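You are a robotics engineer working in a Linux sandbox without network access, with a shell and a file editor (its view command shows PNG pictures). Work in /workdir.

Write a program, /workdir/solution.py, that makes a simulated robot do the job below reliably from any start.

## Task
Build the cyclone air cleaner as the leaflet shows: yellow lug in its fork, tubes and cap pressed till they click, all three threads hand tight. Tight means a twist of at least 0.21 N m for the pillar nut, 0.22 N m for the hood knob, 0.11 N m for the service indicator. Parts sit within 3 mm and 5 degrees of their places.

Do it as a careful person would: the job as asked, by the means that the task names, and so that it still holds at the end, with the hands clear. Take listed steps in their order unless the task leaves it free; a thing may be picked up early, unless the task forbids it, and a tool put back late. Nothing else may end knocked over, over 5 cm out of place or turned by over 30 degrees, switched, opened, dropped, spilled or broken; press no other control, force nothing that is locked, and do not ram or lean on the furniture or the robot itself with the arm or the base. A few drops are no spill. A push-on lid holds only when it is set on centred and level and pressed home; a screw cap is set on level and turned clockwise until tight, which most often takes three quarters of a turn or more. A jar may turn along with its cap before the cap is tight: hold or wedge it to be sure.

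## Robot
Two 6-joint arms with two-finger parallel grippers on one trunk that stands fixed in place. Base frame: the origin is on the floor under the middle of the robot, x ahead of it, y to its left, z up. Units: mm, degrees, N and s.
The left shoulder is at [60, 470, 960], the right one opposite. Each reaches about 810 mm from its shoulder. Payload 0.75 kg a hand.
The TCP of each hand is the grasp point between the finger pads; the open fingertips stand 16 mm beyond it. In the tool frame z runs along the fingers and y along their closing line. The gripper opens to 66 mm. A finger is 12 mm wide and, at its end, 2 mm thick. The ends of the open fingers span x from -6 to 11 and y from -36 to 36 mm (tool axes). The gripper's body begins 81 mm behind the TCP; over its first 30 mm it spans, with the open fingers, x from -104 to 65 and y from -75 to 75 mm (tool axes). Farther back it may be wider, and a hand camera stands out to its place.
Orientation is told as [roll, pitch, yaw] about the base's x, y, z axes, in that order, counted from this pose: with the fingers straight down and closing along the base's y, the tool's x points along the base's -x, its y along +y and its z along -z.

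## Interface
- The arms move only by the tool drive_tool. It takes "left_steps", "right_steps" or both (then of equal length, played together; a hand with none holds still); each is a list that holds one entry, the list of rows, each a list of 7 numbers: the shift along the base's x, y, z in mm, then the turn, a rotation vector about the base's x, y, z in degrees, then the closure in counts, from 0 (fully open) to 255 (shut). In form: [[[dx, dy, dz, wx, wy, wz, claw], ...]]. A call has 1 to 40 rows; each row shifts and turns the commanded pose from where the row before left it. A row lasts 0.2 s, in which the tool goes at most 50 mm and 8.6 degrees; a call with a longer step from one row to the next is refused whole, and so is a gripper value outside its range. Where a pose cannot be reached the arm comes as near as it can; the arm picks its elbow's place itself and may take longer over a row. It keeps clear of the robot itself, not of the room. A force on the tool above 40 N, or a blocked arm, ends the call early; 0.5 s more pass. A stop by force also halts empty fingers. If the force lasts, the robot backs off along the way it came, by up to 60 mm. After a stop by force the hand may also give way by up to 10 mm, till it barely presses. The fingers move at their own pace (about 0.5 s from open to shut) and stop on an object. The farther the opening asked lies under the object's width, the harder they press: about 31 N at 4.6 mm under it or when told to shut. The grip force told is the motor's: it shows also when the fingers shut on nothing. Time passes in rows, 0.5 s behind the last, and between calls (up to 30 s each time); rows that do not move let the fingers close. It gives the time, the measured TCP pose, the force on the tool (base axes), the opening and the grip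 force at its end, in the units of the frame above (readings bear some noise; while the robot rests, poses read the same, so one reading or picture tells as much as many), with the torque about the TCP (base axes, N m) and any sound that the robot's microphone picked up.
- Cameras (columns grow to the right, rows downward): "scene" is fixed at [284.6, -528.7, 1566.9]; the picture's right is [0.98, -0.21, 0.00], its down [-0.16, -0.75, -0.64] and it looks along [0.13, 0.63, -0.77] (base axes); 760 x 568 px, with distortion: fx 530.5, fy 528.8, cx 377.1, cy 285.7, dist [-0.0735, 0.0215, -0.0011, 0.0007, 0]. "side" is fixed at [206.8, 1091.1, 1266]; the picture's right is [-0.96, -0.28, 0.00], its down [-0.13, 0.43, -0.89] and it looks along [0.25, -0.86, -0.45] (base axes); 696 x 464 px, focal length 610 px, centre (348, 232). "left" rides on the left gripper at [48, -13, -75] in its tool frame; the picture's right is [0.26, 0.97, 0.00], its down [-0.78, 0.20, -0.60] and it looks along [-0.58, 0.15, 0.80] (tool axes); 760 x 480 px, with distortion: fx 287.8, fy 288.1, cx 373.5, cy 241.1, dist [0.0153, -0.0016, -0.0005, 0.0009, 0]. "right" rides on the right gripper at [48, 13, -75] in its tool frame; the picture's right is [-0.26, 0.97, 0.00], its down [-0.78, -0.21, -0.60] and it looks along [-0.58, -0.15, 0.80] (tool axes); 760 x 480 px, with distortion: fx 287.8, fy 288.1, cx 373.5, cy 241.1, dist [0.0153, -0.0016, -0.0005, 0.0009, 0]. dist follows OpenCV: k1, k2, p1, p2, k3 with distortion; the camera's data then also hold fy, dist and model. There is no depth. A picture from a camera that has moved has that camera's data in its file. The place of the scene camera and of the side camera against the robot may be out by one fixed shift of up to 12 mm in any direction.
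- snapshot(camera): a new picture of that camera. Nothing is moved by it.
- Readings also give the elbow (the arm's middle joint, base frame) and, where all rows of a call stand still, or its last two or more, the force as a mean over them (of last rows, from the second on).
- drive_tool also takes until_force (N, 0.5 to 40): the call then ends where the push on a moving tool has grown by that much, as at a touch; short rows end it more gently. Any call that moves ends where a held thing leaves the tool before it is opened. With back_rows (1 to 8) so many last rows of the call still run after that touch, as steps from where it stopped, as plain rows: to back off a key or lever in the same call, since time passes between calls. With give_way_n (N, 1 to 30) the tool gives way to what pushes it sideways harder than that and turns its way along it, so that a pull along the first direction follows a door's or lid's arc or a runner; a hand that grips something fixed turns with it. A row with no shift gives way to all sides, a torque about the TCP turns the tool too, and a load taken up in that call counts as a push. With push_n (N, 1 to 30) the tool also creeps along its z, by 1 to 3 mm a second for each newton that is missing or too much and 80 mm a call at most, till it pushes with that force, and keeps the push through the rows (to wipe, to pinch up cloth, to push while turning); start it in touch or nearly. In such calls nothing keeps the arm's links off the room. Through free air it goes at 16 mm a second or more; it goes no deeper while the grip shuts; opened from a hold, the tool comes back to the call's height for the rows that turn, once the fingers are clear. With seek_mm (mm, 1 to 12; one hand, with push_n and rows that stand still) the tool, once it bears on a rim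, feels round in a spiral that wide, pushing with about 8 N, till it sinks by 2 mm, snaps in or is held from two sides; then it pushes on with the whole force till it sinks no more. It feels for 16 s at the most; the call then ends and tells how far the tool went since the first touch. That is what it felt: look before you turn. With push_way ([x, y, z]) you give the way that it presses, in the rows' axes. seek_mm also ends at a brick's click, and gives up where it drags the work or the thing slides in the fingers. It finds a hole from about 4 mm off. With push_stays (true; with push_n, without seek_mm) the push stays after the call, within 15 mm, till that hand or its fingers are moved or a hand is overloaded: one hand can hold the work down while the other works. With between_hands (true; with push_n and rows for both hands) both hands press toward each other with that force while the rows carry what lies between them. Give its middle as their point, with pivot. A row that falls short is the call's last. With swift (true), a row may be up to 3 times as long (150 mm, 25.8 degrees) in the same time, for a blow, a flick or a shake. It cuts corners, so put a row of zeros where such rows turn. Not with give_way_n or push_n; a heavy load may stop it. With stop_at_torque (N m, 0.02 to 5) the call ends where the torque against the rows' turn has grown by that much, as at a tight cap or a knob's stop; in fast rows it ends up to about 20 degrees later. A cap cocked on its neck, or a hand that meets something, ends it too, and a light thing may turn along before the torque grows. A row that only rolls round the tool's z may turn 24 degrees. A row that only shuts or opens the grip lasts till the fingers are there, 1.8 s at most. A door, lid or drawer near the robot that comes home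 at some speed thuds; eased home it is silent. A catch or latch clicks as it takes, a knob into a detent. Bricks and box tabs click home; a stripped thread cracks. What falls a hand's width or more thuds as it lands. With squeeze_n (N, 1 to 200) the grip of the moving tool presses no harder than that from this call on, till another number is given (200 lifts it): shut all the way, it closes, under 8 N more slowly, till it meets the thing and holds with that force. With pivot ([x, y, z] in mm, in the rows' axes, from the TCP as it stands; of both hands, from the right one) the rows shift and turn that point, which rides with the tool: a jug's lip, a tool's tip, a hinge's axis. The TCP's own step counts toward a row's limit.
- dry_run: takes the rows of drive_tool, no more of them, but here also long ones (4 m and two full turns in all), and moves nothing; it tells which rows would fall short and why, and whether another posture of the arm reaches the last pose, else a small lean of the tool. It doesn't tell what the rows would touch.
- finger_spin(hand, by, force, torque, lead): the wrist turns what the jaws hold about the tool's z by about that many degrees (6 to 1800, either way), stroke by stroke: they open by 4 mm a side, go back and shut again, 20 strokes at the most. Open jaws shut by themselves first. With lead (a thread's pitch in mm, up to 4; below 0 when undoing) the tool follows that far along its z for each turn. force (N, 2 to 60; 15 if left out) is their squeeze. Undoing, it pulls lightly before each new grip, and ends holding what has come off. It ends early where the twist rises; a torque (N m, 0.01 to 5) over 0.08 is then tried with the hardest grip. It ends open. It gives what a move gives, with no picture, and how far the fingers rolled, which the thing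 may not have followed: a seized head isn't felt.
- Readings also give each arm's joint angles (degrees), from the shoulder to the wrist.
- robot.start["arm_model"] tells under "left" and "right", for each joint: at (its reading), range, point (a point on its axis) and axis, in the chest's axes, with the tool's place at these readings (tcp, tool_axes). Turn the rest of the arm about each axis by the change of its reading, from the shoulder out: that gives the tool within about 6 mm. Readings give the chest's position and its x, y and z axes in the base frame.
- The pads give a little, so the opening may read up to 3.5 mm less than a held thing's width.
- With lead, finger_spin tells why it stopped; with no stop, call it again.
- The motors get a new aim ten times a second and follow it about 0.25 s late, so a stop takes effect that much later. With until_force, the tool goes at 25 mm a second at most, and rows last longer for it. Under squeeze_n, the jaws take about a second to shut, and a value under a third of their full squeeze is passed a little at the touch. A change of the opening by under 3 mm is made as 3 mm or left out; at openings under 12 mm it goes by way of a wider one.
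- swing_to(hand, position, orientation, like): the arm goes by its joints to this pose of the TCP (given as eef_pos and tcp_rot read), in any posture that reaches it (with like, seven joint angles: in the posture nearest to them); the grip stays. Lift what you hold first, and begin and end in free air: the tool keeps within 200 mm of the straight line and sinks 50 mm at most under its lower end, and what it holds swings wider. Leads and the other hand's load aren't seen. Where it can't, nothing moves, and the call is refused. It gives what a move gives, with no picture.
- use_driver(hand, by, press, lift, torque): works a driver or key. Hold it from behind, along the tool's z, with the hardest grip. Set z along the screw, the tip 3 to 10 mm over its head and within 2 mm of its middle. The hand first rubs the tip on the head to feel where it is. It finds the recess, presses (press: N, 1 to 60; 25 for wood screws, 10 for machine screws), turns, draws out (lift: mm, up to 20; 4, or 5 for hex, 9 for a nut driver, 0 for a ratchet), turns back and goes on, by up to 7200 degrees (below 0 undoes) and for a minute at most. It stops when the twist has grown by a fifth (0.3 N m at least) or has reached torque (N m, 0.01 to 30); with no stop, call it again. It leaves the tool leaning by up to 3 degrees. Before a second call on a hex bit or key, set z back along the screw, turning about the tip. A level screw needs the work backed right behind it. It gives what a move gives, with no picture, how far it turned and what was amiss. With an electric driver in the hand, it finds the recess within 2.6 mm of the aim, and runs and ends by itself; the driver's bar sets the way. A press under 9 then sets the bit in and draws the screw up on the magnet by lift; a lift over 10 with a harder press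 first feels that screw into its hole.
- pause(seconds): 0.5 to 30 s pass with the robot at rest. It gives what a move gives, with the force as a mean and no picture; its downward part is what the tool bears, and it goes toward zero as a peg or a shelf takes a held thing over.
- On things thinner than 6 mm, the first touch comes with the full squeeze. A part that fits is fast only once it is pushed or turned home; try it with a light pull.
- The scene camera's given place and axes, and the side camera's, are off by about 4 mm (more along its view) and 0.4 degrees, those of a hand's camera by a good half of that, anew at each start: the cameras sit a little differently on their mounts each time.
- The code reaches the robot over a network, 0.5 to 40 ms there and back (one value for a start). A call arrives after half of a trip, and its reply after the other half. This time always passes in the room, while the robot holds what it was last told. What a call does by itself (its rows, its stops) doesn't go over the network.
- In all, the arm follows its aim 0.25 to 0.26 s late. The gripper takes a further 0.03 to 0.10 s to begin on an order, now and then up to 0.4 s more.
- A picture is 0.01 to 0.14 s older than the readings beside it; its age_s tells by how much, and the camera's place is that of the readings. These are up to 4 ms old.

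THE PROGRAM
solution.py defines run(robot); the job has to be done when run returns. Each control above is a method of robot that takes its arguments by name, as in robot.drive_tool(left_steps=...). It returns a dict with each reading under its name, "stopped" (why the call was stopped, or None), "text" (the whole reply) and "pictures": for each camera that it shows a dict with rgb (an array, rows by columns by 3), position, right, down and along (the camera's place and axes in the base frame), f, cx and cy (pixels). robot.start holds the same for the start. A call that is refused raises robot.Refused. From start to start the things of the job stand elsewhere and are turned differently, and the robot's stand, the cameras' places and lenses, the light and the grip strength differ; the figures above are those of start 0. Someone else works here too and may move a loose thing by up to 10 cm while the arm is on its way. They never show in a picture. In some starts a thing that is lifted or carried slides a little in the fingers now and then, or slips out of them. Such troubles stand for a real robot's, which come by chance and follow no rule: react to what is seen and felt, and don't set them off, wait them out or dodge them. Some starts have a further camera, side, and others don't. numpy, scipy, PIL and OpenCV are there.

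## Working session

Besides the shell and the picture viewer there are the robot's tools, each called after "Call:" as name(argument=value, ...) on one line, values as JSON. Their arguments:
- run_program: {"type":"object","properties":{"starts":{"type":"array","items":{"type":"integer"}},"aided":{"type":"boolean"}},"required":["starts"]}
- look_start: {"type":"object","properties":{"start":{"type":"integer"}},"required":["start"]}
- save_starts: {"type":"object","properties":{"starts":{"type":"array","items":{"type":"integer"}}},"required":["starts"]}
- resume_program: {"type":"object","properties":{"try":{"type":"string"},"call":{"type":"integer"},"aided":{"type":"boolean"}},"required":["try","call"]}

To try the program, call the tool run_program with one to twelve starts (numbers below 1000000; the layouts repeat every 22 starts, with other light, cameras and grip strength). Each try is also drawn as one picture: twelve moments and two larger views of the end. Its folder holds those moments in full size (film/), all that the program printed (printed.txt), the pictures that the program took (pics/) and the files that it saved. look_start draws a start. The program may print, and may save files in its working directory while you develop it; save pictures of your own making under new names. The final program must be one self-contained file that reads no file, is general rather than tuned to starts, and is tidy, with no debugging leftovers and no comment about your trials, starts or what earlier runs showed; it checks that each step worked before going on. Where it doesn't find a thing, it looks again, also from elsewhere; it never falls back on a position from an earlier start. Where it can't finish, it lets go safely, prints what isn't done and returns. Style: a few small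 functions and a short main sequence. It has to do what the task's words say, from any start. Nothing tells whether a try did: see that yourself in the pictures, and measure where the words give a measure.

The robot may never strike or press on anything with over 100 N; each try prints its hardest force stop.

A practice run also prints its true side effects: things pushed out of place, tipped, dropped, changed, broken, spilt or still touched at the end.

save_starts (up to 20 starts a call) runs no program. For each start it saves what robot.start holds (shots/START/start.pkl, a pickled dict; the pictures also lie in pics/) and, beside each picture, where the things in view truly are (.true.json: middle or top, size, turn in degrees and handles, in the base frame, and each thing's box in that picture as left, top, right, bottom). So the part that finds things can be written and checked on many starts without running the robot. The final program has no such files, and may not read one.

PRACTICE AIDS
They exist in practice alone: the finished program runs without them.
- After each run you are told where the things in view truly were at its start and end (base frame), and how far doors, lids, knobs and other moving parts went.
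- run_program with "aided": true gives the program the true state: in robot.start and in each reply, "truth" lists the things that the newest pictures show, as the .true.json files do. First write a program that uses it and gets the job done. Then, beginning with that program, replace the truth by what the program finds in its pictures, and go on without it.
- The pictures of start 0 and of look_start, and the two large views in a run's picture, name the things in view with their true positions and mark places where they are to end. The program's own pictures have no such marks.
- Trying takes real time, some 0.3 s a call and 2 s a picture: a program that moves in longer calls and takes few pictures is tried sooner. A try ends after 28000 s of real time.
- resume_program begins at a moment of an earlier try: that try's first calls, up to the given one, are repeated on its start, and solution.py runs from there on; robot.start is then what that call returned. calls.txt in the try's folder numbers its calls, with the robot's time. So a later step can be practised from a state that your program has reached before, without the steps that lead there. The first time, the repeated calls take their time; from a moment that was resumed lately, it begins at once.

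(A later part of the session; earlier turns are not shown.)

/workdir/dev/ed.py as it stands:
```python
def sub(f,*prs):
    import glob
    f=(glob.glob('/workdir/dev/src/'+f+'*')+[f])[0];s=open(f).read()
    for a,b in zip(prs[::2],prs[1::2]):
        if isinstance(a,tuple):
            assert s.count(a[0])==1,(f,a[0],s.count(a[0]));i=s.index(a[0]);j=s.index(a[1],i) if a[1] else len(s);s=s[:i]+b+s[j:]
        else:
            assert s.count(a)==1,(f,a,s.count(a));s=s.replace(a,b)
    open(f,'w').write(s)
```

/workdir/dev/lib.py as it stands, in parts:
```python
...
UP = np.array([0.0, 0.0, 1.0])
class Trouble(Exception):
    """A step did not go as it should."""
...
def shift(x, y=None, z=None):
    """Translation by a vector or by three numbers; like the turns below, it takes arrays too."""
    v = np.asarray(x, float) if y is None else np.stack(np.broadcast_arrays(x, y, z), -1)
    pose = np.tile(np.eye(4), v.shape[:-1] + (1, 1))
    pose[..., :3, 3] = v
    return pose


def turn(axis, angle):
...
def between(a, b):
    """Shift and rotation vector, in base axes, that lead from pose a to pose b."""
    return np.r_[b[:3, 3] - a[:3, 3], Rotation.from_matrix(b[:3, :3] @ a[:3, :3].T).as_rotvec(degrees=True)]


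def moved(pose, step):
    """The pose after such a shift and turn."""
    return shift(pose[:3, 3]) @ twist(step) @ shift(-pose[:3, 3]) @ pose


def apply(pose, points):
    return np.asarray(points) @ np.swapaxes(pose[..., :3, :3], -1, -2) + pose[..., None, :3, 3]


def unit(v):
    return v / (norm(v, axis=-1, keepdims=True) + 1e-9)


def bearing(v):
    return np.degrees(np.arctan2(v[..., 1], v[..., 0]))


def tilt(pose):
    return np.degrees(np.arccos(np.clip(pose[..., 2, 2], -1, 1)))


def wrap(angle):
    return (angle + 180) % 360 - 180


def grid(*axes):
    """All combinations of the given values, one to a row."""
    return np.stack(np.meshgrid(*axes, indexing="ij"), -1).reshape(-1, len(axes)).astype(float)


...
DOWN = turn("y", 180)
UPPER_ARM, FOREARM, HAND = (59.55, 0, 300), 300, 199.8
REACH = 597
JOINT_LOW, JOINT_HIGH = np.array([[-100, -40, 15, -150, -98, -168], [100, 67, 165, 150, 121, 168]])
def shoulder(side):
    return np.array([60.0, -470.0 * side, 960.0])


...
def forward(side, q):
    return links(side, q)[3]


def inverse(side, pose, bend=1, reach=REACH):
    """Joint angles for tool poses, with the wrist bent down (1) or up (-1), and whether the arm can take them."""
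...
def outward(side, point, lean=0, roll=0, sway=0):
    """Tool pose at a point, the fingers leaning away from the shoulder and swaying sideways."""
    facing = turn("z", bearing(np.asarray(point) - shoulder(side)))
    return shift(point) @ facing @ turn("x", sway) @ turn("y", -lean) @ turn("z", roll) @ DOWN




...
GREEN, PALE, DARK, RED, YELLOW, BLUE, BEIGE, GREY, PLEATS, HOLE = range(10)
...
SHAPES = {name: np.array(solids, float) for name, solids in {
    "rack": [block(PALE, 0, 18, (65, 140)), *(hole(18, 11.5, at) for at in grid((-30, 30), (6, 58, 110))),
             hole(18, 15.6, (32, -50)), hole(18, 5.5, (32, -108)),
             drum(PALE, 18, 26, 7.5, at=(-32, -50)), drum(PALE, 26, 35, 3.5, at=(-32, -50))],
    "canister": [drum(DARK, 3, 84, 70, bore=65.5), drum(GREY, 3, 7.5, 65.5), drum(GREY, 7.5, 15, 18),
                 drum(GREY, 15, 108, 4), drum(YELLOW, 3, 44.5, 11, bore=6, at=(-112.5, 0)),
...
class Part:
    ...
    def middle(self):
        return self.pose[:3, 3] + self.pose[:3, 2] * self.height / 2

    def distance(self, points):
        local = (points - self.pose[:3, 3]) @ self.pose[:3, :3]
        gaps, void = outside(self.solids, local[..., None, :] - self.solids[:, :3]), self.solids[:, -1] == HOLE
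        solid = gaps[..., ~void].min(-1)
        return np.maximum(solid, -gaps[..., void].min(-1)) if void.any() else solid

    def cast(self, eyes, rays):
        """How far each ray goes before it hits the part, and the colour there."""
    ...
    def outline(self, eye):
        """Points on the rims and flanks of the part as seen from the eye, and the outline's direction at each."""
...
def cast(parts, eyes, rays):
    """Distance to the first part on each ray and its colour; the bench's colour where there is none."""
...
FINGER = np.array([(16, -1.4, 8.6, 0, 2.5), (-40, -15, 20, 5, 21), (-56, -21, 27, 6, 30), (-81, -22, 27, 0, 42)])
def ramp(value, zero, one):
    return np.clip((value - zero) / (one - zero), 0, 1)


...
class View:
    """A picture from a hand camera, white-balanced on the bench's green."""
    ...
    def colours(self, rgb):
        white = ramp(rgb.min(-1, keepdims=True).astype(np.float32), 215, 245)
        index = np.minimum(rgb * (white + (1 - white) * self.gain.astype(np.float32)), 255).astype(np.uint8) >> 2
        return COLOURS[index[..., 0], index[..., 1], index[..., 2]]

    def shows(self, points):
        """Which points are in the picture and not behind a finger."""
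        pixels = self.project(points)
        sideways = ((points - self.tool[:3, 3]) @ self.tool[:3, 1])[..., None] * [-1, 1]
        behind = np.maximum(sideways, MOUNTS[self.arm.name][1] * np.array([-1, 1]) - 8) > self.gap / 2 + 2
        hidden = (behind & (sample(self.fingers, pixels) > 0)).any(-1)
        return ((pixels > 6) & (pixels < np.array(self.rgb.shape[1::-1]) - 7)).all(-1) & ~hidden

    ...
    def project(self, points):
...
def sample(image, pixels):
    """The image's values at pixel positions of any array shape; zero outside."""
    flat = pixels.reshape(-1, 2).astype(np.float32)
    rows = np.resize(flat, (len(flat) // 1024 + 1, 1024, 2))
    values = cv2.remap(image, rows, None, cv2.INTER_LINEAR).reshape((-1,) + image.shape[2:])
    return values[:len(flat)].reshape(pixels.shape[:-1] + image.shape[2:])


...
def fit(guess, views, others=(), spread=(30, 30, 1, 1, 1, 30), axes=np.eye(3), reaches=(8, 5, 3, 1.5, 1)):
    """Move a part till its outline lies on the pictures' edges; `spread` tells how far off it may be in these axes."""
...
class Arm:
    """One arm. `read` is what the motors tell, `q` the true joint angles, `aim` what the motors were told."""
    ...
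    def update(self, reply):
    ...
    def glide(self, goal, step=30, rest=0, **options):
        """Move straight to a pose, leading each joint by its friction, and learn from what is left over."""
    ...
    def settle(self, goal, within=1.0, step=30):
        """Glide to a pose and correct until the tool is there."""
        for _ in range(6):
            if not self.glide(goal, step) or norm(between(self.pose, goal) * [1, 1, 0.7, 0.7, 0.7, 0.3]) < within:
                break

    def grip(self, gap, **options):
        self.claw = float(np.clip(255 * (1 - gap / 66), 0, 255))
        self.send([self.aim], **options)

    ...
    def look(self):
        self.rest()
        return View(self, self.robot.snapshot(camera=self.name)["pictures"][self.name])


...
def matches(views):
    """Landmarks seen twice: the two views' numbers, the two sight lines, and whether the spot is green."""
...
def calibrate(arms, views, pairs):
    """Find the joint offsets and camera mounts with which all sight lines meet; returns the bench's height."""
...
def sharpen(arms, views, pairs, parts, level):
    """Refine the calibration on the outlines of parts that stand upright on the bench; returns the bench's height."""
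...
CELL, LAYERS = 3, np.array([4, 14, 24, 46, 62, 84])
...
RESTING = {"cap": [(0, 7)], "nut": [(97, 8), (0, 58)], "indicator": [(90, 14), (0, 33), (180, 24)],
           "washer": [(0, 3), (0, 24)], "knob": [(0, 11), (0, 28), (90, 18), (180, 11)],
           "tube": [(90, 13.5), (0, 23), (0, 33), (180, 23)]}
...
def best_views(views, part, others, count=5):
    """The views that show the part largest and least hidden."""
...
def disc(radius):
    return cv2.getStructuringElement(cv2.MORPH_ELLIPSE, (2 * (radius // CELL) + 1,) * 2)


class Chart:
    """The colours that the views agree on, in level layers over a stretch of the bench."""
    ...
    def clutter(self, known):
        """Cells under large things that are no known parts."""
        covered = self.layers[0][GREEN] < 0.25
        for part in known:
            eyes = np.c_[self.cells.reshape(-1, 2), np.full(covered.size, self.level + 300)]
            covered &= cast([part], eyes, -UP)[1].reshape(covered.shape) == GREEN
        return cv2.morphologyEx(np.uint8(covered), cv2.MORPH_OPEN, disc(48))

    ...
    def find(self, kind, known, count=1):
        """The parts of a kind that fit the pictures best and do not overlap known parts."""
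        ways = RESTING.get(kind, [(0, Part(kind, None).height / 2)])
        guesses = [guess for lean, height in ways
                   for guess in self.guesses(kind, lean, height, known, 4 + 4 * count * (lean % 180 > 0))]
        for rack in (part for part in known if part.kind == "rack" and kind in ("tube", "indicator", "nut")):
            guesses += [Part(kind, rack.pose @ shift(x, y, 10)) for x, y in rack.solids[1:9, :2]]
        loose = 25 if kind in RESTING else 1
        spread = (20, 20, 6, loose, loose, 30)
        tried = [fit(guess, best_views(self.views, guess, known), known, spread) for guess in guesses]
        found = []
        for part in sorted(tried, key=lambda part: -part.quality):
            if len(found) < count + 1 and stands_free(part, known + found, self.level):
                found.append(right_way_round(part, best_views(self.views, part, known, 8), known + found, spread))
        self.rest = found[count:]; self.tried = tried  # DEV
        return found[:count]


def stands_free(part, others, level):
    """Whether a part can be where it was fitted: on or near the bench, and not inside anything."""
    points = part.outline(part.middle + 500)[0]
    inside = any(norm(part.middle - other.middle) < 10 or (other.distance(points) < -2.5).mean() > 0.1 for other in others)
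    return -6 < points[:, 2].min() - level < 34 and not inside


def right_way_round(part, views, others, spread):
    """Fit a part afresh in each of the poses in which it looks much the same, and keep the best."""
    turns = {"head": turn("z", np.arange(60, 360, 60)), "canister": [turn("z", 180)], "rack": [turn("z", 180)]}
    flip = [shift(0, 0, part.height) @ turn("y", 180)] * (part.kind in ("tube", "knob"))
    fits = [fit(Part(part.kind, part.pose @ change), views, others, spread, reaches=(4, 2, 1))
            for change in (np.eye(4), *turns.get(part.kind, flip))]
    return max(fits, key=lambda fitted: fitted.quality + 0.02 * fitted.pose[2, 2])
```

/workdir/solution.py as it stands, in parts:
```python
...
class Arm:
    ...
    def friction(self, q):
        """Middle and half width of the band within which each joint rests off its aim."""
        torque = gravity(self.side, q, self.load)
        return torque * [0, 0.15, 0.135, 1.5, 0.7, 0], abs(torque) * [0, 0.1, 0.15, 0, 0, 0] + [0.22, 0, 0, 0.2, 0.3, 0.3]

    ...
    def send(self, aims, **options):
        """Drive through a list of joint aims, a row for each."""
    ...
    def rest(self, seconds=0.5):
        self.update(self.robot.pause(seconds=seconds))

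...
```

View /workdir/v/a.png

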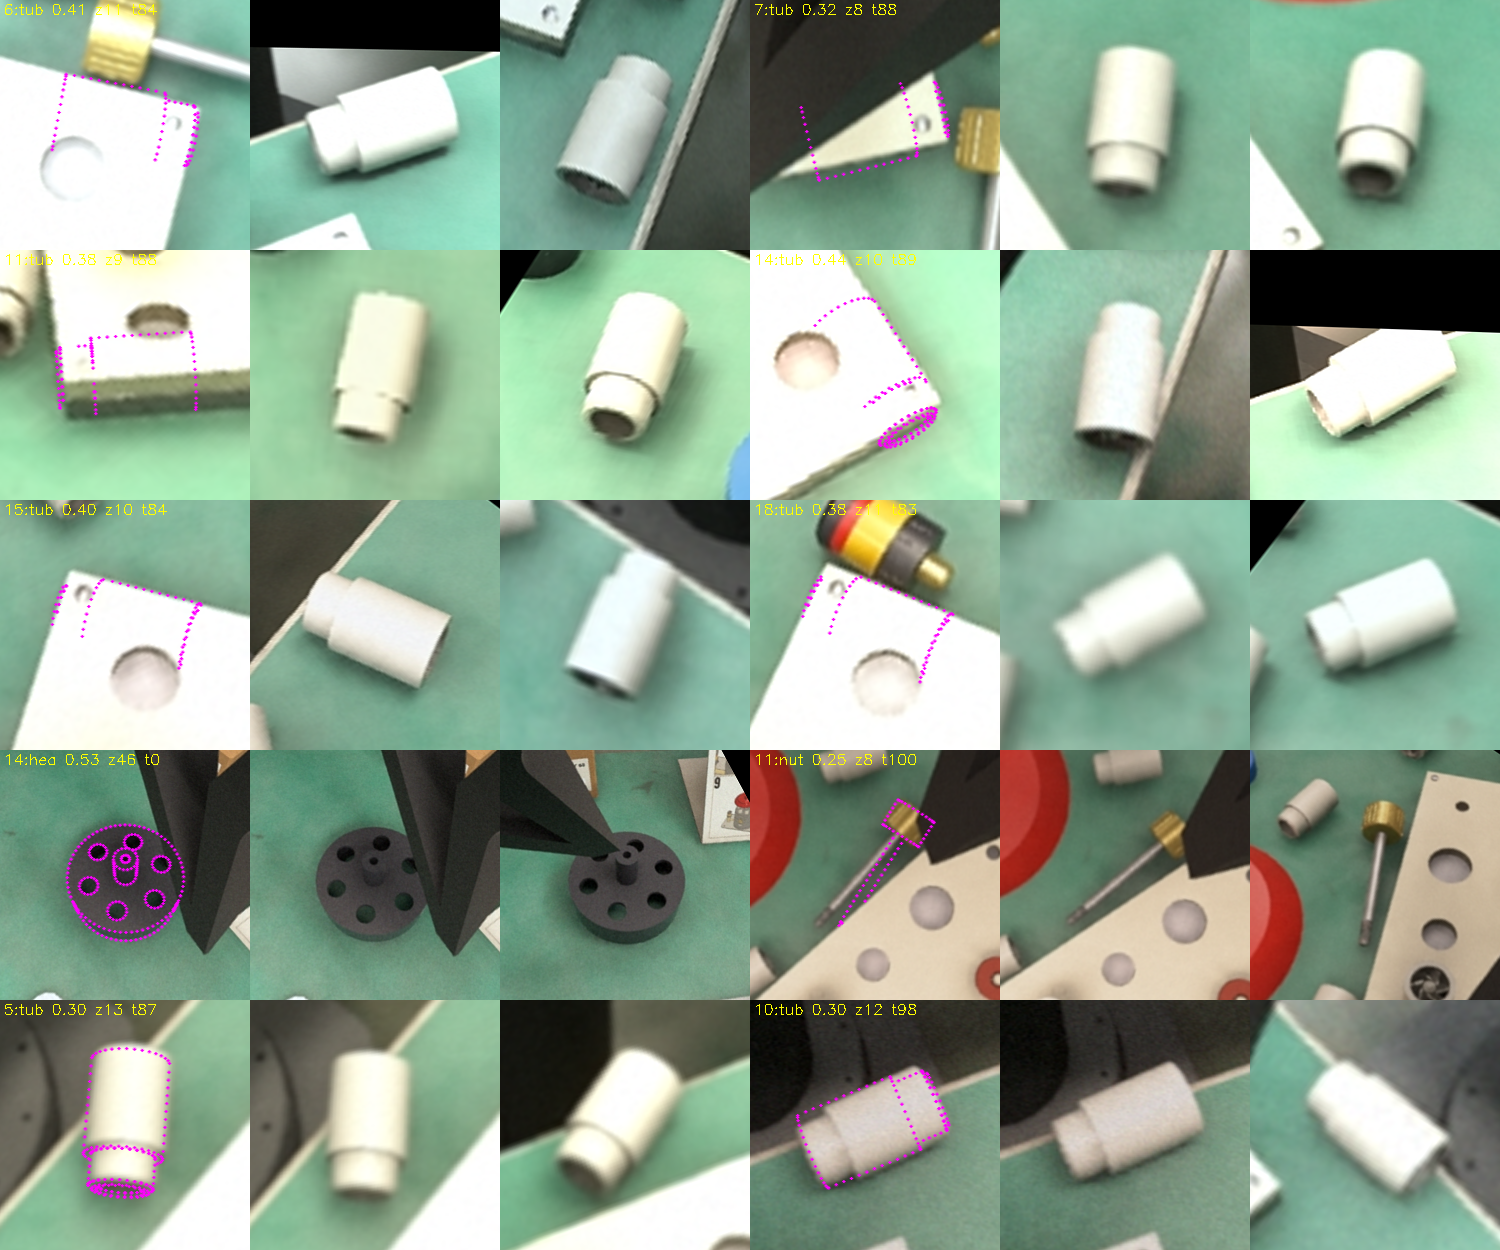

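```bash
cd /workdir/dev; python - <<'E'
from ed import sub
sub('55',('        found = []\n',None),'''        found = []
        for spare, improve in ((3, True), (0, False)):
            found = []
            for part in sorted(tried, key=lambda part: -part.quality):
                if len(found) < count + spare and part.quality > 0.12 and stands_free(part, known + found, self.level):
                    found.append(part)
            self.rest = [p for p in tried if p not in found and stands_free(p, known + found, self.level)]  # DEV
            if improve:
                tried = [refit(part, best_views(self.views, part, known), known, spread) for part in found]
        return found


def stands_free(part, others, level):
    """Whether a part can be where it was fitted: on or near the bench, and not inside anything."""
    points = part.outline(part.middle + 500)[0]
    core = np.vstack([points, (points + part.middle) / 2]) if part.kind in ("tube", "knob") else points
    inside = any(norm(part.middle - other.middle) < 10 or (other.distance(core) < -2.5).mean() > 0.08 for other in others)
    return -5 < points[:, 2].min() - level < 34 and not inside


def refit(part, views, others, spread):
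    """Fit a part afresh from nearby poses and from those in which it looks much the same, and keep the best."""
    changes = [np.eye(4)]
    if part.kind in ("tube", "knob"):
        changes += [shift(0, 0, part.height + along) @ turn("y", 180) for along in (-3, 3)]
    if part.kind in ("canister", "rack"):
        changes.append(turn("z", 180))
    poses = [part.pose @ change for change in changes]
    if part.kind in RESTING and tilt(part.pose) > 45:
        poses += [moved(part.pose, [0, 0, 0, 0, 0, yaw]) for yaw in (-9, 9)]
    fits = [fit(Part(part.kind, pose), views, others, spread, reaches=(6, 3, 2, 1)) for pose in poses]
    return max(fits, key=lambda fitted: fitted.quality + 0.02 * fitted.pose[2, 2])


def lug_votes(head, views, others):
    """For each sixth of a turn, how much the views speak for the head's lug being there."""
    spots = apply(head.pose @ turn("z", np.arange(0, 360, 60)), grid((-3, 3), (-74, -78), (17.5,))).reshape(-1, 3)
    votes = 0
    for view in views:
        clear = cast([head, *others], view.eye, unit(spots - view.eye))[0] > norm(spots - view.eye, axis=1) - 2
        yellow = view.colours(sample(view.smooth, view.project(spots)))[:, YELLOW]
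        votes = votes + (view.shows(spots) & clear) * (yellow - 0.2)
    return votes.reshape(6, -1).mean(1)
''')
sub('55','''        found = []
        for spare''','''        for spare''')
E
cat > src/60_bench.py <<'E'


# ---------------------------------------------------------------- the bench: what is where, and how to get around it

# Survey poses: a point, and the tool's lean, roll and sway there.
SURVEY = {
    "left": [(320, 680, 950, 15, -135, -15), (430, 180, 1090, 15, -135, 25), (300, 540, 1070, 0, -95, 15),
             (470, 470, 1050, -20, -70, 5), (230, 600, 1130, -10, -10, -25), (270, 210, 1070, -10, 25, 10),
             (470, 410, 1020, 30, 90, -25), (560, 280, 1040, 10, 100, -20), (250, 310, 1070, 25, 125, -5),
             (530, 590, 1110, 30, 140, 15)],
    "right": [(460, -410, 1110, -10, 135, 20), (520, -120, 980, 25, 140, -10), (360, -400, 1000, 15, 110, -10),
              (460, -370, 960, 20, 50, 20), (450, -330, 1110, -5, 40, -20), (240, -360, 1130, 0, -10, 5),
              (440, -160, 1070, 10, -65, 25), (270, -210, 1080, 30, -55, -10), (450, -370, 1020, 25, -135, 25),
              (430, -10, 940, 30, -135, -5)]}


def hand_points(gap):
    """Points on the fingers, and points on the gripper's body and wrist, in the tool frame."""
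    fingers = []
    for z in (16, 10, 3, -6, -18, -32, -48, -64):
        low, high, inner, outer = (np.interp(-z, -FINGER[:, 0], column) for column in FINGER[:, 1:].T)
        across = np.array([inner, outer]) + gap / 2
        fingers.append(grid(np.linspace(low, high, 3), np.r_[across, -across], [z]))
    body = [grid(np.linspace(-104, 65, 8), np.linspace(-75, 75, 7), [-81]),
            grid(np.linspace(-112, 65, 5), (-75, 0, 75), (-115, -150)), grid((-35, 35), (-35, 35), (-190, -230))]
    return np.vstack(fingers), np.vstack(body)


def strain(arm, poses):
    """Joint angles for tool poses, and how awkward each posture is: infinitely so where it is out of reach."""
    q, possible = inverse(arm.side, poses)
    cost = (2 * ramp(q[..., 2], 60, 25) ** 2 + (q[..., 3] / 80) ** 2 + 0.3 * (q[..., 5] / 120) ** 2
            + ramp(q[..., 4], 40, 14) + ramp(q[..., 4], 105, 121))
    return q, np.where(possible, cost, np.inf)


class Bench:
    """Both arms and all that they have seen."""

    def __init__(self, robot):
        self.arms = self.left, self.right = Arm(robot, "left"), Arm(robot, "right")
        self.parts, self.fitted = [], []

    def survey(self):
        views = []
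        for arm, other in (self.arms, self.arms[::-1]):
            other.swing(other.home)
            for *point, lean, roll, sway in SURVEY[arm.name]:
                arm.swing(inverse(arm.side, outward(arm.side, point, lean, roll, sway))[0])
                views.append(arm.look())
        self.understand(views)

    def understand(self, views):
        pairs, corners = matches(views), ((210, -560), (900, 880))
        self.level = calibrate(self.arms, views, pairs)
        self.chart = Chart(views, self.level, *corners)
        for kind in SHAPES:
            if kind == "cap":
                self.level = sharpen(self.arms, views, pairs, self.parts, self.level)
                self.chart = Chart(views, self.level, *corners)
            self.parts += self.chart.find(kind, self.parts, 6 if kind == "tube" else 1)
        behind = np.maximum.accumulate(cv2.erode(self.chart.bench, disc(12)), 0)
        depth = CELL * cv2.distanceTransform(self.chart.clutter(self.parts) * behind, cv2.DIST_L2, 3)
        self.skyline = np.where(depth > 0, np.minimum(6 + 2.2 * depth, 290), 0)

    def part(self, kind):
        return next((part for part in self.parts if part.kind == kind), None)

    def others(self, *parts):
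        return [part for part in self.parts if part not in parts]

    def room(self, points, *ignored):
        """How far points are from the parts, the clutter and the robot's stand; 60 mm at most."""
        flat = points.reshape(-1, 3)
        skyline = sample(self.skyline, ((flat[:, :2] - self.chart.low) / CELL)[:, ::-1])
        room = np.where(skyline > 0, (flat[:, 2] - self.level - skyline) / 2, 60).clip(max=60)
        room = np.minimum(room, np.maximum(flat[:, 0] - 205, flat[:, 2] - 840))
        for part in self.others(*ignored):
            near = np.flatnonzero(((flat - part.middle) ** 2).sum(1) < (part.size + 60) ** 2)
            room[near] = np.minimum(room[near], part.distance(flat[near]))
        return room.reshape(points.shape[:-1])

    def hand_room(self, poses, gap, *ignored):
        """The room that the hand has in each pose, its body being counted as 8 mm larger."""
        fingers, body = (apply(poses, points) for points in hand_points(gap))
        return np.minimum.reduce([self.room(fingers, *ignored).min(-1), 8 * (fingers[..., 2].min(-1) - self.level),
                                  self.room(body, *ignored).min(-1) - 8, body[..., 2].min(-1) - self.level - 4])

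    def travel(self, arm, pose):
        """Swing to a pose, by way of higher ones where something is in the way; the other arm goes home first."""
        other = self.right if arm is self.left else self.left
        if abs(other.q - other.home).max() > 10 and not np.allclose(pose, forward(arm.side, arm.home)):
            self.travel(other, forward(other.side, other.home))
        ends, routes = (arm.q, inverse(arm.side, pose)[0]), []
        for rises in sorted(itertools.product((0, 50, 110, 180, 260), repeat=2), key=sum):
            stops = [ends[0], *(arm.raised(q, rise) for q, rise in zip(ends, rises) if rise), ends[1]]
            poses = forward(arm.side, np.vstack([np.linspace(a, b, int(abs(a - b).max() / 4) + 6)
                                                 for a, b in itertools.pairwise(stops)]))
            room = self.hand_room(poses, arm.gap, arm.held)
            if arm.held:
                load = apply(poses @ arm.grasp, Part(arm.held.kind, np.eye(4)).outline(np.full(3, 500))[0][::3])
                room = np.minimum.reduce([room, self.room(load, arm.held).min(-1), load[..., 2].min(-1) - self.level])
            away = norm(poses[:, None, :3, 3] - poses[[0, -1], :3, 3], axis=-1)
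            wanted = np.minimum(room[[0, -1]] - 4 + 0.15 * away, 28).min(1)
            routes.append(((room - wanted).min(), stops))
            if routes[-1][0] > 0:
                break
        spare, stops = max(routes, key=lambda route: route[0])
        if spare < -18:
            raise Trouble("there is no free way for the arm")
        for q in stops[1:]:
            arm.swing(q)

    def viewpoints(self, arm, part, distance):
        """Tool poses that show a part above the fingers from this far, their costs and their sight lines."""
        turns = grid((-20, 0, 20, 40, 55), range(-150, 151, 30), (-25, 0, 25))
        focus = apply(arm.mount, distance * unit(np.array([0, -0.38, 1])))[0]
        poses = outward(arm.side, part.middle, *turns.T) @ shift(-focus)
        q, cost = strain(arm, poses)
        q, poses, cost = q[cost < 9], poses[cost < 9], cost[cost < 9]
        eyes = (poses @ arm.mount)[:, :3, 3]
        sight = unit(part.middle - eyes)
        top = part.middle + UP * abs(part.pose[2, 2]) * part.height / 2
        hidden = cast(self.others(part), eyes, unit(top - eyes))[0] < norm(top - eyes, axis=1) - 5
        cost += 4 * hidden + 3 * (1 + sight[:, 2]) + abs(q - arm.q).max(1) / 200
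        return poses, np.where(self.hand_room(poses, arm.gap) > 18, cost, np.inf), sight

    def look_at(self, part, count, distance, arm=None):
        """Pictures of a part from several sides, by default with the nearer arm."""
        arm = arm or min(self.arms, key=lambda arm: norm(part.middle - shoulder(arm.side)))
        options = [self.viewpoints(arm, part, distance + more) for more in (0, 60, 140)]
        poses, cost, sight = map(np.concatenate, zip(*[(p, c + 1.5 * k, s) for k, (p, c, s) in enumerate(options)]))
        if not np.isfinite(cost).any():
            raise Trouble(f"the {part.kind} is out of the cameras' reach")
        views = []
        for _ in range(count):
            best = cost.argmin()
            self.travel(arm, poses[best])
            views.append(arm.look())
            cost = cost + 5 * ramp(norm(sight - sight[best], axis=1), 0.8, 0)
        return views
E
python - <<'E'
from ed import sub
sub('40','''        self.claw, self.load = 0.0, 0.0
''','''        self.claw, self.load = 0.0, 0.0
        self.held, self.grasp = None, None
        self.home = inverse(self.side, outward(self.side, (270, -520 * self.side, 1080)))[0]
''','''    def swing(self, q):''','''    def raised(self, q, rise):
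        """Joint angles with the hand lifted, and drawn in as far as the reach demands."""
        pose = shift(rise * UP) @ forward(self.side, q)
        wrist = pose[:3, 3] - HAND * pose[:3, 2] - shoulder(self.side)
        excess = norm(wrist[:2]) - np.sqrt(max((REACH - 10) ** 2 - wrist[2] ** 2, 0))
        lifted = inverse(self.side, shift(-max(excess, 0) * unit(wrist * [1, 1, 0])) @ pose)[0]
        return np.clip(q + wrap(lifted - q), JOINT_LOW, JOINT_HIGH)

    def swing(self, q):''')
E
cat > src/70_handle.py <<'E'


# ---------------------------------------------------------------- taking and putting down

PAD = np.array([3.6, 0, 11])
# For each part: the height and the width at which it is gripped, and its weight in kg.
HOLDS = {"cap": (7.5, 48.6, 0), "indicator": (30, 26, 0), "safety element": (46, 52, 0.04), "main element": (74, 34, 0.15),
         "washer": (5.5, 30, 0), "nut": (18, 30, 0.1), "head": (72, 26, 0.15), "tube": (34, 27, 0),
         "hood": (27, 36, 0.08), "knob": (11, 36, 0)}


def grips(kind, leans, height=None, step=10):
    """Tool poses in a part's frame that pinch it across its axis, leaning off the axis by these angles."""
    around, lean = grid(range(0, 360, step), leans).T
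    return shift(0, 0, height or HOLDS[kind][0]) @ turn("z", around) @ turn("y", lean) @ DOWN @ shift(-PAD)


def pose_cost(bench, arm, poses, gap, part, base=0, shortlist=200):
    """How awkward or cramped tool poses are; only the easiest are checked for room."""
    cost = strain(arm, poses)[1] + base
    short = np.argsort(cost)[:min(shortlist, np.isfinite(cost).sum())]
    total = np.full(len(poses), np.inf)
    if len(short):
        room = bench.hand_room(poses[short], gap, part)
        total[short] = np.where(room > 0, cost[short] + 5 * np.exp(-np.abs(room) / 3), np.inf)
    return total
E
cat > dbg.py <<'E'


# ---- development aids (not part of the final program)
import pickle, time, traceback
np.set_printoptions(precision=1, suppress=True, linewidth=200)
VIEWS = []; TRUTH = {}
NAMES = {'cleaner canister':'canister','cyclone head':'head','hood knob':'knob','pillar nut':'nut','rain hood':'hood','sealing washer':'washer','service indicator':'indicator','swirl tube':'tube','transit cap':'cap'}
_log = open('trace.txt', 'w', buffering=1)
def note(*a): print(*a, file=_log)
class Spy:
    STD = ('eef_pos','tcp_rot','wrist_force','moment','finger_gap','grasp_force','joint angles','elbow','mean force','z of')
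    def __init__(s, robot): s.r = robot; s.start = robot.start; s.Refused = robot.Refused; s.n = CALL0; s.bench = None
    def __getattr__(s, name):
        def call(**k):
            if s.bench and name == 'swing_to' and hasattr(s.bench, 'skyline'): STATES[s.n] = state(s.bench)
            s.n += 1
            try: r = getattr(s.r, name)(**k)
            except s.Refused as e: note('#%d' % s.n, name, 'REFUSED', e); raise
            if name == 'snapshot':
                s.truth = r.get('truth'); return r
            h = k.get('hand') or ('left' if 'left_steps' in k else 'right' if 'right_steps' in k else None)
            ex = {a: b for a, b in r.items() if b is not None and not a.endswith(s.STD) and a not in ('text','time','pictures','truth','chest position','chest axes')}
            if h or ex:
                h = h or 'left'; o = {a: b for a, b in k.items() if not a.endswith('steps') and a not in ('hand','position','orientation','like')}
                rows = np.array(k.get(h + '_steps', [[[0] * 7]])[0])
                note('   #%d %.0fs %s %s' % (s.n, r['time'], name[:5], h[0]), *([len(rows), rows[:, :3].sum(0)] if name == 'drive_tool' else []), 'p', np.array(r[h + '_eef_pos']), 'F', np.array(r.get(h + '_mean force', r[h + '_wrist_force'])).round(), 'Mz', r[h + '_moment'][2], 'gap', r[h + '_finger_gap'], o or '', ex or '')
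            return r
        return call
STATES = {}; CALL0 = 0
def state(b):
    return pickle.dumps(dict(arms=[{k: v for k, v in a.__dict__.items() if k not in ('robot', 'reply', 'held')} | {'held': b.parts.index(a.held) if a.held else None} for a in b.arms],
        parts=[p.__dict__ for p in b.parts], fitted=[b.parts.index(p) for p in b.fitted], level=b.level))
def restore(b, st, base, live=True):
    st = pickle.loads(st); b.parts = [Part(p['kind'], p['pose']) for p in st['parts']]
    for p, d in zip(b.parts, st['parts']): p.__dict__.update(d)
    b.fitted = [b.parts[i] for i in st['fitted']]; b.level = st['level']
    for a, d in zip(b.arms, st['arms']):
        a.__dict__.update(d); a.held = None if d['held'] is None else b.parts[d['held']]
    b.chart = Chart.__new__(Chart); b.chart.__dict__.update(base['chart']); b.chart.views = []; b.skyline = base['skyline']
_vi = View.__init__
def _view(self, arm, picture):
    _vi(self, arm, picture); self.n = len(VIEWS)
    VIEWS.append(dict(name=arm.name, read=arm.read, gap=arm.gap, error=arm.error, call=arm.robot.n, truth=arm.robot.truth, state=state(arm.robot.bench) if hasattr(arm.robot.bench, 'skyline') else None,
        pic=dict(picture, rgb=cv2.imencode('.jpg', picture['rgb'], [cv2.IMWRITE_JPEG_QUALITY, 97, cv2.IMWRITE_JPEG_SAMPLING_FACTOR, cv2.IMWRITE_JPEG_SAMPLING_FACTOR_444])[1])))
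    note('   #%d view %d' % (arm.robot.n, self.n))
View.__init__ = _view
def true(kind, near=None):
    T = [t for t in VIEWS[-1]['truth'] or [] if NAMES.get(t['name'], t['name']) == kind]
    if T:
        t = min(T, key=lambda t: norm(np.array(t['centre']) - (0 if near is None else near))); return 'TRUE %s %s yaw %s tilt %s' % (kind, t['centre'], t['yaw'], t['tilt']) + ''.join(' %s=%s' % kv for kv in t.items() if kv[0] not in ('name','centre','size','yaw','tilt','foot_top_z','box'))
    return ''
def tell(p): return '%s %s tilt %.1f yaw %.1f q %.2f' % (p.kind, p.middle, tilt(p.pose), bearing(p.pose[:, 0]), p.quality)
def dump(b):
    base = dict(chart={k: v for k, v in b.chart.__dict__.items() if k in ('level', 'low', 'cells', 'bare', 'bench')}, skyline=b.skyline) if hasattr(b, 'skyline') else None
    pickle.dump(dict(views=VIEWS, states=STATES, base=base), open('log.pkl', 'wb'))
RESUME = None
def start(robot):
    global CALL0
    if RESUME:
        import base64, zlib
        CALL0, st, base = pickle.loads(zlib.decompress(base64.b64decode(RESUME)))
    spy = Spy(robot); b = spy.bench = Bench(spy)
    if RESUME: restore(b, st, base)
    else:
        b.survey(); note('level %.1f' % b.level, *[a.error for a in b.arms])
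        for p in b.parts: note(tell(p))
    return b
def run(robot):
    b = start(robot)
    try: main(b)
    except Exception: note(traceback.format_exc()); print(traceback.format_exc()[-600:])
    dump(b)
E
cat > mk.py <<'E'
"""mk.py main.py [run call]: dev build, optionally with the state to resume from"""
import sys,glob,pickle,zlib,base64
src=''.join(open(f).read() for f in sorted(glob.glob('/workdir/dev/src/*.py')))
open('/workdir/dev/lib.py','w').write(src+'\ndef note(*a): print(*a)\ndef tell(p): return "%s %s tilt %.1f q %.2f"%(p.kind,p.middle,tilt(p.pose),p.quality)\ndef true(*a): return ""\n')
s=src+open('/workdir/dev/dbg.py').read()+'\n'+open('/workdir/dev/'+sys.argv[1]).read()
if len(sys.argv)>2:
    L=pickle.load(open(glob.glob(f'/workdir/runs/{sys.argv[2]}*/log.pkl')[0],'rb'));c=max(k for k in L['states'] if k<=int(sys.argv[3]));print('resume at call',c)
    s+='\nRESUME = %r\n'%base64.b64encode(zlib.compress(pickle.dumps((c,L['states'][c],L['base']))))
open('/workdir/solution.py','w').write(s)
E
cat > e2.py <<'E'
def see(b,p,n=2,d=170,arm=None,spread=(20,20,3,5,5,20)):
    V=b.look_at(p,n,d,arm);f=fit(p,V,b.others(p),spread);note('see',tell(f),'moved',f.middle-p.middle,true(p.kind,p.middle));p.pose=f.pose
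def main(b):
    A=b.left;C=b.part('canister');see(b,C,2,260,A)
    way=unit(np.array([-60,45,0.]));g=shift(C.pose[:3,3]+68*way+72*UP)@turn('z',bearing(way)+np.array([90,-90]))@DOWN@shift(-PAD)
    g=g[strain(A,g)[1].argmin()];b.travel(A,shift(0,0,60)@g);A.grip(26);A.settle(shift(0,0,25)@g,2);A.glide(g);A.grip(0)
    for k in(10,20,40,60,80): A.glide(shift(way*k)@g,5);note('lag',between(A.pose,shift(way*k)@g))
    A.grip(26);A.glide(shift(0,0,70)@A.pose);A.grip(66);C.pose=shift(way*72)@C.pose
    V=b.look_at(C,3,260,A);f=Chart(V,b.level,C.middle[:2]-200,C.middle[:2]+200).find('canister',b.others(C))[0];C.pose=f.pose;note(tell(f),true('canister'))
    b.travel(A,forward(A.side,A.home))
E
python mk.py e2.py
```

```text
(no output)
```

Call:
run_program(starts=[0], aided=true)

```text
start 0: the program ran to its end; ended at 134 s after 92 calls; force stops 0; side effects: none; picture: runs/011_start0/film.png
truly, at the start (base frame, mm): cleaner canister middle [602.0, 262.0, 794.0], turned 57.0 degrees; safety element middle [514.0, 507.0, 769.0], turned -169.0 degrees; main element middle [487.0, 630.0, 782.0], turned 91.0 degrees; sealing washer middle [394.0, -118.0, 765.0], turned -81.0 degrees; cyclone head middle [647.0, 532.0, 786.0], turned -97.0 degrees; rain hood middle [607.0, -1.0, 758.0], turned -87.0 degrees; pillar nut middle [621.0, -179.0, 751.0], turned -130.0 degrees; hood knob middle [505.0, -251.0, 751.0], turned 6.0 degrees; service indicator middle [330.0, -194.0, 754.0], turned 91.0 degrees; transit cap middle [397.0, -257.0, 747.0], turned 86.0 degrees; swirl tube middle [346.0, 214.0, 752.0], turned -68.0 degrees; swirl tube middle [409.0, 343.0, 752.0], turned -57.0 degrees; swirl tube middle [366.0, 115.0, 752.0], turned 45.0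 degrees; swirl tube middle [346.0, 328.0, 752.0], turned -101.0 degrees; swirl tube middle [422.0, 236.0, 753.0], turned 178.0 degrees; swirl tube middle [394.0, 286.0, 753.0], turned 44.0 degrees
truly, at the end (base frame, mm): cleaner canister middle [539.0, 311.0, 794.0], turned 60.0 degrees; safety element middle [514.0, 507.0, 769.0], turned -169.0 degrees; main element middle [487.0, 630.0, 782.0], turned 91.0 degrees; sealing washer middle [394.0, -118.0, 765.0], turned -81.0 degrees; cyclone head middle [647.0, 532.0, 786.0], turned -97.0 degrees; rain hood middle [607.0, -1.0, 758.0], turned -87.0 degrees; pillar nut middle [621.0, -179.0, 751.0], turned -130.0 degrees; hood knob middle [505.0, -251.0, 751.0], turned 6.0 degrees; service indicator middle [330.0, -194.0, 754.0], turned 91.0 degrees; transit cap middle [397.0, -257.0, 747.0], turned 86.0 degrees; swirl tube middle [346.0, 214.0, 752.0], turned -68.0 degrees; swirl tube middle [409.0, 343.0, 752.0], turned -57.0 degrees; swirl tube middle [366.0, 115.0, 752.0], turned 45.0 degrees; swirl tube middle [346.0, 328.0, 752.0], turned -101.0 degrees; swirl tube middle [405.0, 235.0, 752.0], turned -165.0 degrees; swirl tube middle [394.0, 286.0, 753.0], turned 44.0 degrees
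```

```bash
cd /workdir/runs/011*; tail -n +43 trace.txt; tail -3 calls.txt | cut -c1-200; head -2 calls.txt | cut -c1-200
```

```text
level 737.9 [-0.   0.3 -0.1 -0.7  0.1  0.3  0.7  3.4  0.8  0.1 -0.3 -0. ] [-0.7  0.1  0.1  2.5 -0.6 -1.7 -1.   1.9 -2.2  0.  -0.1 -0. ]
rack [416.  -47.7 755.4] tilt 0.0 yaw 0.1 q 0.75
canister [599.2 266.7 791.9] tilt 0.0 yaw 57.1 q 0.60
head [650.9 534.6 783.9] tilt 0.0 yaw -96.4 q 0.60
main element [486.  632.7 779.9] tilt 0.0 yaw 0.0 q 0.57
hood [608.3   2.1 755.9] tilt 0.0 yaw -9.7 q 0.78
safety element [513.5 509.3 766.9] tilt 0.0 yaw 6.0 q 0.51
cap [ 398.1 -254.8  745.6] tilt 1.7 yaw -0.0 q 0.60
nut [ 622.  -175.9  748.6] tilt 97.2 yaw 129.5 q 0.46
indicator [ 331.2 -193.7  752.7] tilt 89.0 yaw -66.0 q 0.57
washer [ 394.7 -115.9  762.6] tilt 17.4 yaw 1.4 q 0.67
knob [ 506.5 -248.8  749.3] tilt 0.2 yaw 0.1 q 0.65
tube [393.9 287.7 752.3] tilt 89.8 yaw 171.1 q 0.52
tube [346.3 215.5 750.9] tilt 90.9 yaw -150.0 q 0.51
tube [366.5 117.3 751.2] tilt 89.2 yaw 124.6 q 0.50
tube [421.7 237.8 752.1] tilt 92.3 yaw 102.5 q 0.49
tube [345.1 329.9 750.9] tilt 91.2 yaw 168.5 q 0.45
tube [408.3 344.9 749.9] tilt 90.4 yaw -140.9 q 0.43
   #63 98s swing r p [ 270.1 -525.7 1082.2] F [2. 0. 0.] Mz -0.01 gap 66.0  
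   #64 100s swing l p [554.6 333.6 957.3] F [-4.  0. -1.] Mz -0.08 gap 66.0  
   #66 view 20
   #67 103s swing l p [516.5 200.  941.2] F [-4.  3. -1.] Mz -0.02 gap 66.0  
   #69 view 21
see canister [599.2 267.2 792.4] tilt 0.4 yaw 56.9 q 0.65 moved [-0.   0.4  0.6] TRUE canister [602.0, 262.0, 794.0] yaw 57.0 tilt 0
   #70 106s swing l p [546.2 309.7 888.5] F [-5.  1. -0.] Mz 0.03 gap 66.0  
   #71 107s drive l 1 [0. 0. 0.] p [545.8 308.5 888.7] F [-2.  1.  0.] Mz -0.01 gap 26.0  
   #72 108s drive l 2 [ -2.1   0.3 -44.8] p [546.8 307.6 848. ] F [0. 0. 1.] Mz -0.01 gap 26.0  
   #73 108s drive l 1 [  0.5   1.8 -24.6] p [546.2 308.2 824.3] F [ 1. -1.  0.] Mz 0.03 gap 26.0  
   #74 109s drive l 1 [0. 0. 0.] p [546.4 307.5 822.6] F [ 0. -0.  4.] Mz -0.27 gap 3.7  
   #75 110s drive l 3 [-4.6  5.3 12.8] p [539.5 309.9 822.6] F [ 9. -4. -3.] Mz -0.2 gap 3.7  
lag [-1.1  4.1  1.   0.2  0.3  0.4]
   #76 112s drive l 3 [-8.8  8.6 -0.2] p [528.9 314.9 822.8] F [ 8. -5. -3.] Mz -0.14 gap 3.7  
lag [1.5 5.1 0.8 0.  0.1 0.1]
   #77 113s drive l 5 [-15.7  14.4  -0.9] p [512.5 326.2 822.9] F [ 7. -5. -2.] Mz -0.14 gap 3.4  
lag [1.9 5.9 0.6 0.2 0.1 0.2]
   #78 115s drive l 5 [-15.5  14.6  -1. ] p [496.9 340.2 823.2] F [ 7. -7. -4.] Mz -0.12 gap 3.4  
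lag [ 1.5  4.   0.2  0.3 -0.1  0.7]
   #79 116s drive l 5 [-15.5  14.6  -1.2] p [482.2 354.2 823.3] F [ 7. -5. -4.] Mz -0.15 gap 3.1  
lag [ 0.2  2.1  0.   0.  -0.1  0.7]
   #80 117s drive l 1 [0. 0. 0.] p [484.6 368.2 823. ] F [ 4. -2. -2.] Mz 0.01 gap 26.4  
   #81 118s drive l 3 [ 2.1 -0.7 74.8] p [485.7 367.1 894.3] F [-0. -0. -2.] Mz -0.03 gap 26.4  
   #82 119s drive l 1 [0. 0. 0.] p [485.8 367.1 896. ] F [ 1. -0. -2.] Mz 0.01 gap 66.0  
   #83 120s swing l p [520.3 296.7 974.6] F [-4.  2. -1.] Mz -0.01 gap 66.0  
   #85 view 22
   #86 124s swing l p [551.7 395.8 953.5] F [-2. -0.  1.] Mz -0.03 gap 66.0  
   #88 view 23
   #89 128s swing l p [518.4 218.7 949.3] F [-4.  3. -1.] Mz -0.02 gap 66.0  
   #91 view 24
canister [536.4 315.7 792.9] tilt 0.2 yaw 60.3 q 0.57 TRUE canister [539.0, 311.0, 794.0] yaw 60.0 tilt 0
   #92 134s swing l p [ 273.4  518.3 1081.8] F [2. 0. 0.] Mz 0.0 gap 66.0  
90 128.9 s pause
91 128.9 s snapshot
92 134.1 s swing_to
1 2.2 s swing_to
2 5.4 s swing_to
```

```bash
cd /workdir/dev
python - <<'E'
from ed import sub
sub('70',('def grips(','def pose_cost'),'''def grips(kind, leans, height=None):
    """Tool poses in a part's frame that pinch it across its axis, leaning off the axis by these angles."""
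    around, lean = grid(range(0, 360, 10), leans).T
    tips = 0.5 + 5 * (abs(np.sin(np.radians(lean))) + abs(np.cos(np.radians(lean))))
    return shift(0, 0, np.maximum(height or HOLDS[kind][0], tips)) @ turn("z", around) @ turn("y", lean) @ DOWN @ shift(-PAD)


def grip_width(part, grip):
    return part.height if abs(grip[2, 1]) > 0.7 else HOLDS[part.kind][1]


def opening(part, grip):
    return min(66, grip_width(part, grip) + 11)


''')
open('src/70_handle.py','a').write('''

def best_move(bench, arm, part, options, option_cost, goals, goal_cost):
    """The cheapest grip and goal for carrying a part with one arm: cost, arm, grip, goal."""
    gap = opening(part, options[0])
    poses = part.pose @ options
    take_cost = pose_cost(bench, arm, poses, gap, part, option_cost + (poses[:, 2, 1] / 0.25) ** 2, 500)
    best, tried = (np.inf, arm, None, None), []
    for k in np.argsort(take_cost):
        lean = np.round(options[k, 2, :3], 1).tolist()
        if take_cost[k] + np.min(goal_cost) >= best[0] or len(tried) > 14:
            break
        if lean not in tried:
            tried.append(lean)
            cost = take_cost[k] + pose_cost(bench, arm, goals @ options[k], gap, part, goal_cost)
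            if cost.min() < best[0]:
                best = cost.min(), arm, options[k], goals[cost.argmin()]
    return best


def free_spots(bench, part, radius):
    """Places on the bench or the rack where a part can be set down for the left arm, and their costs."""
    inner = cv2.erode(bench.chart.bench, disc(int(20 + radius / 2)), borderValue=0)[::5, ::5] > 0
    spots = np.c_[bench.chart.cells[::5, ::5][inner], np.full(inner.sum(), bench.level)]
    cost = np.zeros(len(spots))
    if bench.part("rack"):
        flat = [(0, 54, 18)] if part.kind == "hood" else [(0, 84, 18), (0, 32, 18)]
        spots, cost = np.vstack([spots, apply(bench.part("rack").pose, flat)]), np.r_[cost, np.ones(len(flat))]
    column = spots[:, None] + np.outer((2, 15, 40), UP)
    room = np.where(cost > 0, bench.room(column, part, bench.part("rack"), limit=130).min(1),
                    bench.room(column, part, limit=130).min(1)) - radius
    far = norm((spots - shoulder(bench.left.side))[:, :2], axis=1)
    keep = (room > 8) & (far < 700)
    return spots[keep], (cost + 2 * ramp(room, 45, 8) + 8 * ramp(far, 510, 700))[keep]


def take(bench, arm, part, grip):
    """Have a last look at a part from just over it, grip it and lift it."""
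    bench.travel(arm, arm.backed_off(part.pose @ grip, 35 + part.radius))
    seen = refit(part, [arm.look()], bench.others(part), (20, 20, 1, 2, 2, 30))
    note('hover', tell(seen), 'moved', seen.middle - part.middle, true(part.kind, part.middle))  # DEV
    part.pose = seen.pose
    pose = part.pose @ grip
    arm.grip(opening(part, grip))
    arm.settle(pose @ shift(0, 0, -26), 2.5)
    arm.settle(pose, 1.3, step=10)
    arm.grip(0)
    if abs(arm.gap - grip_width(part, grip) + 1) > 4:
        raise Trouble(f"the {part.kind} is not between the fingers")
    arm.held, arm.grasp, arm.load = part, inv(arm.pose) @ part.pose, HOLDS[part.kind][2]
    note('grasp off', between(inv(grip), arm.grasp))  # DEV
    arm.glide(forward(arm.side, arm.raised(arm.q, 50)), 15)


def check_hand(bench, arm):
    """See how the part really sits in the fingers."""
    view, part = arm.look(), arm.held
    guess = Part(part.kind, view.tool @ arm.grasp)
    seen = fit(guess, [view], bench.others(part), (4, 2, 3, 2, 10, 2), view.tool[:3, :3], (6, 4, 2, 1, 1))
    note('in hand q %.2f' % seen.quality, between(arm.grasp, inv(view.tool) @ seen.pose), tell(seen), true(part.kind, seen.middle))  # DEV
    arm.grasp = inv(view.tool) @ seen.pose
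    return view


def let_go(bench, arm):
    part = arm.held
    part.pose = arm.pose @ arm.grasp
    arm.grip(opening(part, inv(arm.grasp)))
    arm.held, arm.load = None, 0
    arm.glide(arm.backed_off(arm.pose, 50), 15)
    arm.grip(66)


def bring(bench, arm, goal, above):
    """Carry the held part to just over its goal."""
    over = shift(above * UP) @ goal
    bench.travel(arm, forward(arm.side, arm.raised(inverse(arm.side, over @ arm.grasp)[0], 25)))
    check_hand(bench, arm)
    arm.settle(over @ inv(arm.grasp))


def set_aside(bench, part):
    """Move a part to a free spot in the left arm's reach, and stand it up if that can be done at once."""
    yaws, moves = turn("z", np.arange(0, 360, 15)), []
    upright = tilt(part.pose) < 25
    leans = np.arange(-60, 61, 7.5) if upright else np.arange(-135, 136, 7.5)
    options = grips(part.kind, leans, None if upright else {"nut": 12, "tube": 29, "indicator": 28}.get(part.kind))
    spots, cost = free_spots(bench, part, part.radius)
    for arm in bench.arms:
        moves.append(best_move(bench, arm, part, options, (tilt(options @ DOWN) / 50) ** 2,
                               (shift(spots)[:, None] @ yaws).reshape(-1, 4, 4), np.repeat(cost, len(yaws))))
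    cost, arm, grip, goal = min(moves, key=lambda move: move[0])
    if cost == np.inf:
        raise Trouble(f"there is no way to move the {part.kind}")
    note('ASIDE', tell(part), arm.name, 'cost %.1f lean %.0f' % (cost, tilt(grip @ DOWN)), goal[:3, 3])  # DEV
    take(bench, arm, part, grip)
    bring(bench, arm, goal, 10)
    arm.settle(goal @ inv(arm.grasp), 1.5, 5)
    let_go(bench, arm)
''')
sub('70','inverse(arm.side, over @ arm.grasp)','inverse(arm.side, over @ inv(arm.grasp))')
sub('60','def room(self, points, *ignored):','def room(self, points, *ignored, limit=50):','stand; 60 mm at most.','stand, up to a limit.',
'/ 2, 60).clip(max=60)','/ 2, limit).clip(max=limit)','(part.size + 60)','(part.size + limit)')
sub('40',('    def raised(','    def swing'),'''    def within_reach(self, pose):
        """The pose, drawn in level towards the shoulder as far as the reach demands."""
        wrist = pose[:3, 3] - HAND * pose[:3, 2] - shoulder(self.side)
        excess = norm(wrist[:2]) - np.sqrt(max(REACH ** 2 - wrist[2] ** 2, 0))
        return shift(-max(excess, 0) * unit(wrist * [1, 1, 0])) @ pose

    def backed_off(self, pose, distance):
        return self.within_reach(pose @ shift(0, 0, -distance))

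    def raised(self, q, rise):
        lifted = inverse(self.side, self.within_reach(shift(rise * UP) @ forward(self.side, q)))[0]
        return np.clip(q + wrap(lifted - q), JOINT_LOW, JOINT_HIGH)

''')
E
cat > e3.py <<'E'
def see(b,p,n=2,d=170,arm=None,spread=(20,20,10,10,10,20)):
    V=b.look_at(p,n,d,arm);f=fit(p,V,b.others(p),spread);C=b.part('canister');note('SEE',tell(f),'moved',f.middle-p.middle,'in can',(inv(C.pose)@f.pose)[:3,3],true(p.kind,p.middle),true('canister'));p.pose=f.pose
def rel(A,goal,t=''): note('  rel',t,between(goal,A.pose@A.grasp),'F',A.force)
def fetch(b,kind,at,leans=(0,),part=None):
    A=b.left;p=part or b.part(kind);C=b.part('canister');o=grips(kind,leans)
    G=shift(apply(C.pose,at)[0])@turn('z',np.arange(0,360,10 if kind!='head' else 400)+bearing(C.pose[:,0]))
    m=best_move(b,A,p,o,(tilt(o@DOWN)/20)**2,G,0)
    if m[0]==np.inf: set_aside(b,p);m=best_move(b,A,p,o,(tilt(o@DOWN)/20)**2,G,0)
    note('FETCH',kind,m[0]);take(b,A,p,m[2]);return m[3]
def push(A,rows=10,**k):
    A.send([A.aim]*rows,**k);A.aim=A.read-A.friction(A.q)[0]
E
cat e3.py > e.py; cat >> e.py <<'E'
def main(b):
    A=b.left
    g=fetch(b,'cap',(110.5,0,61));bring(b,A,g,6);rel(A,g)
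    for z in(2,-1,-4,-8): A.glide(shift(0,0,z)@g@inv(A.grasp),3);rel(A,g,z)
    push(A,push_n=28,seek_mm=4);rel(A,g,'pushed');A.rest();rel(A,g);let_go(b,A);see(b,b.part('cap'))
    g=fetch(b,'safety element',(0,0,8));bring(b,A,g,108);rel(A,g)
    for z in(80,60): A.settle(shift(0,0,z)@g@inv(A.grasp),step=10);rel(A,g,z)
    for z in(50,44,36,25,15,10,5,0,-4): A.glide(shift(0,0,z)@g@inv(A.grasp),5);rel(A,g,z)
    let_go(b,A);see(b,b.part('safety element'))
    g=fetch(b,'main element',(0,0,8));bring(b,A,g,108);rel(A,g)
    for z in(80,50): A.settle(shift(0,0,z)@g@inv(A.grasp),step=10);rel(A,g,z)
    for z in(42,34,25,15,10,5,0,-4): A.glide(shift(0,0,z)@g@inv(A.grasp),5);rel(A,g,z)
    let_go(b,A);see(b,b.part('main element'),d=220)
    b.travel(A,forward(A.side,A.home))
E
python mk.py e.py 011 999
```

```text
resume at call 91
```

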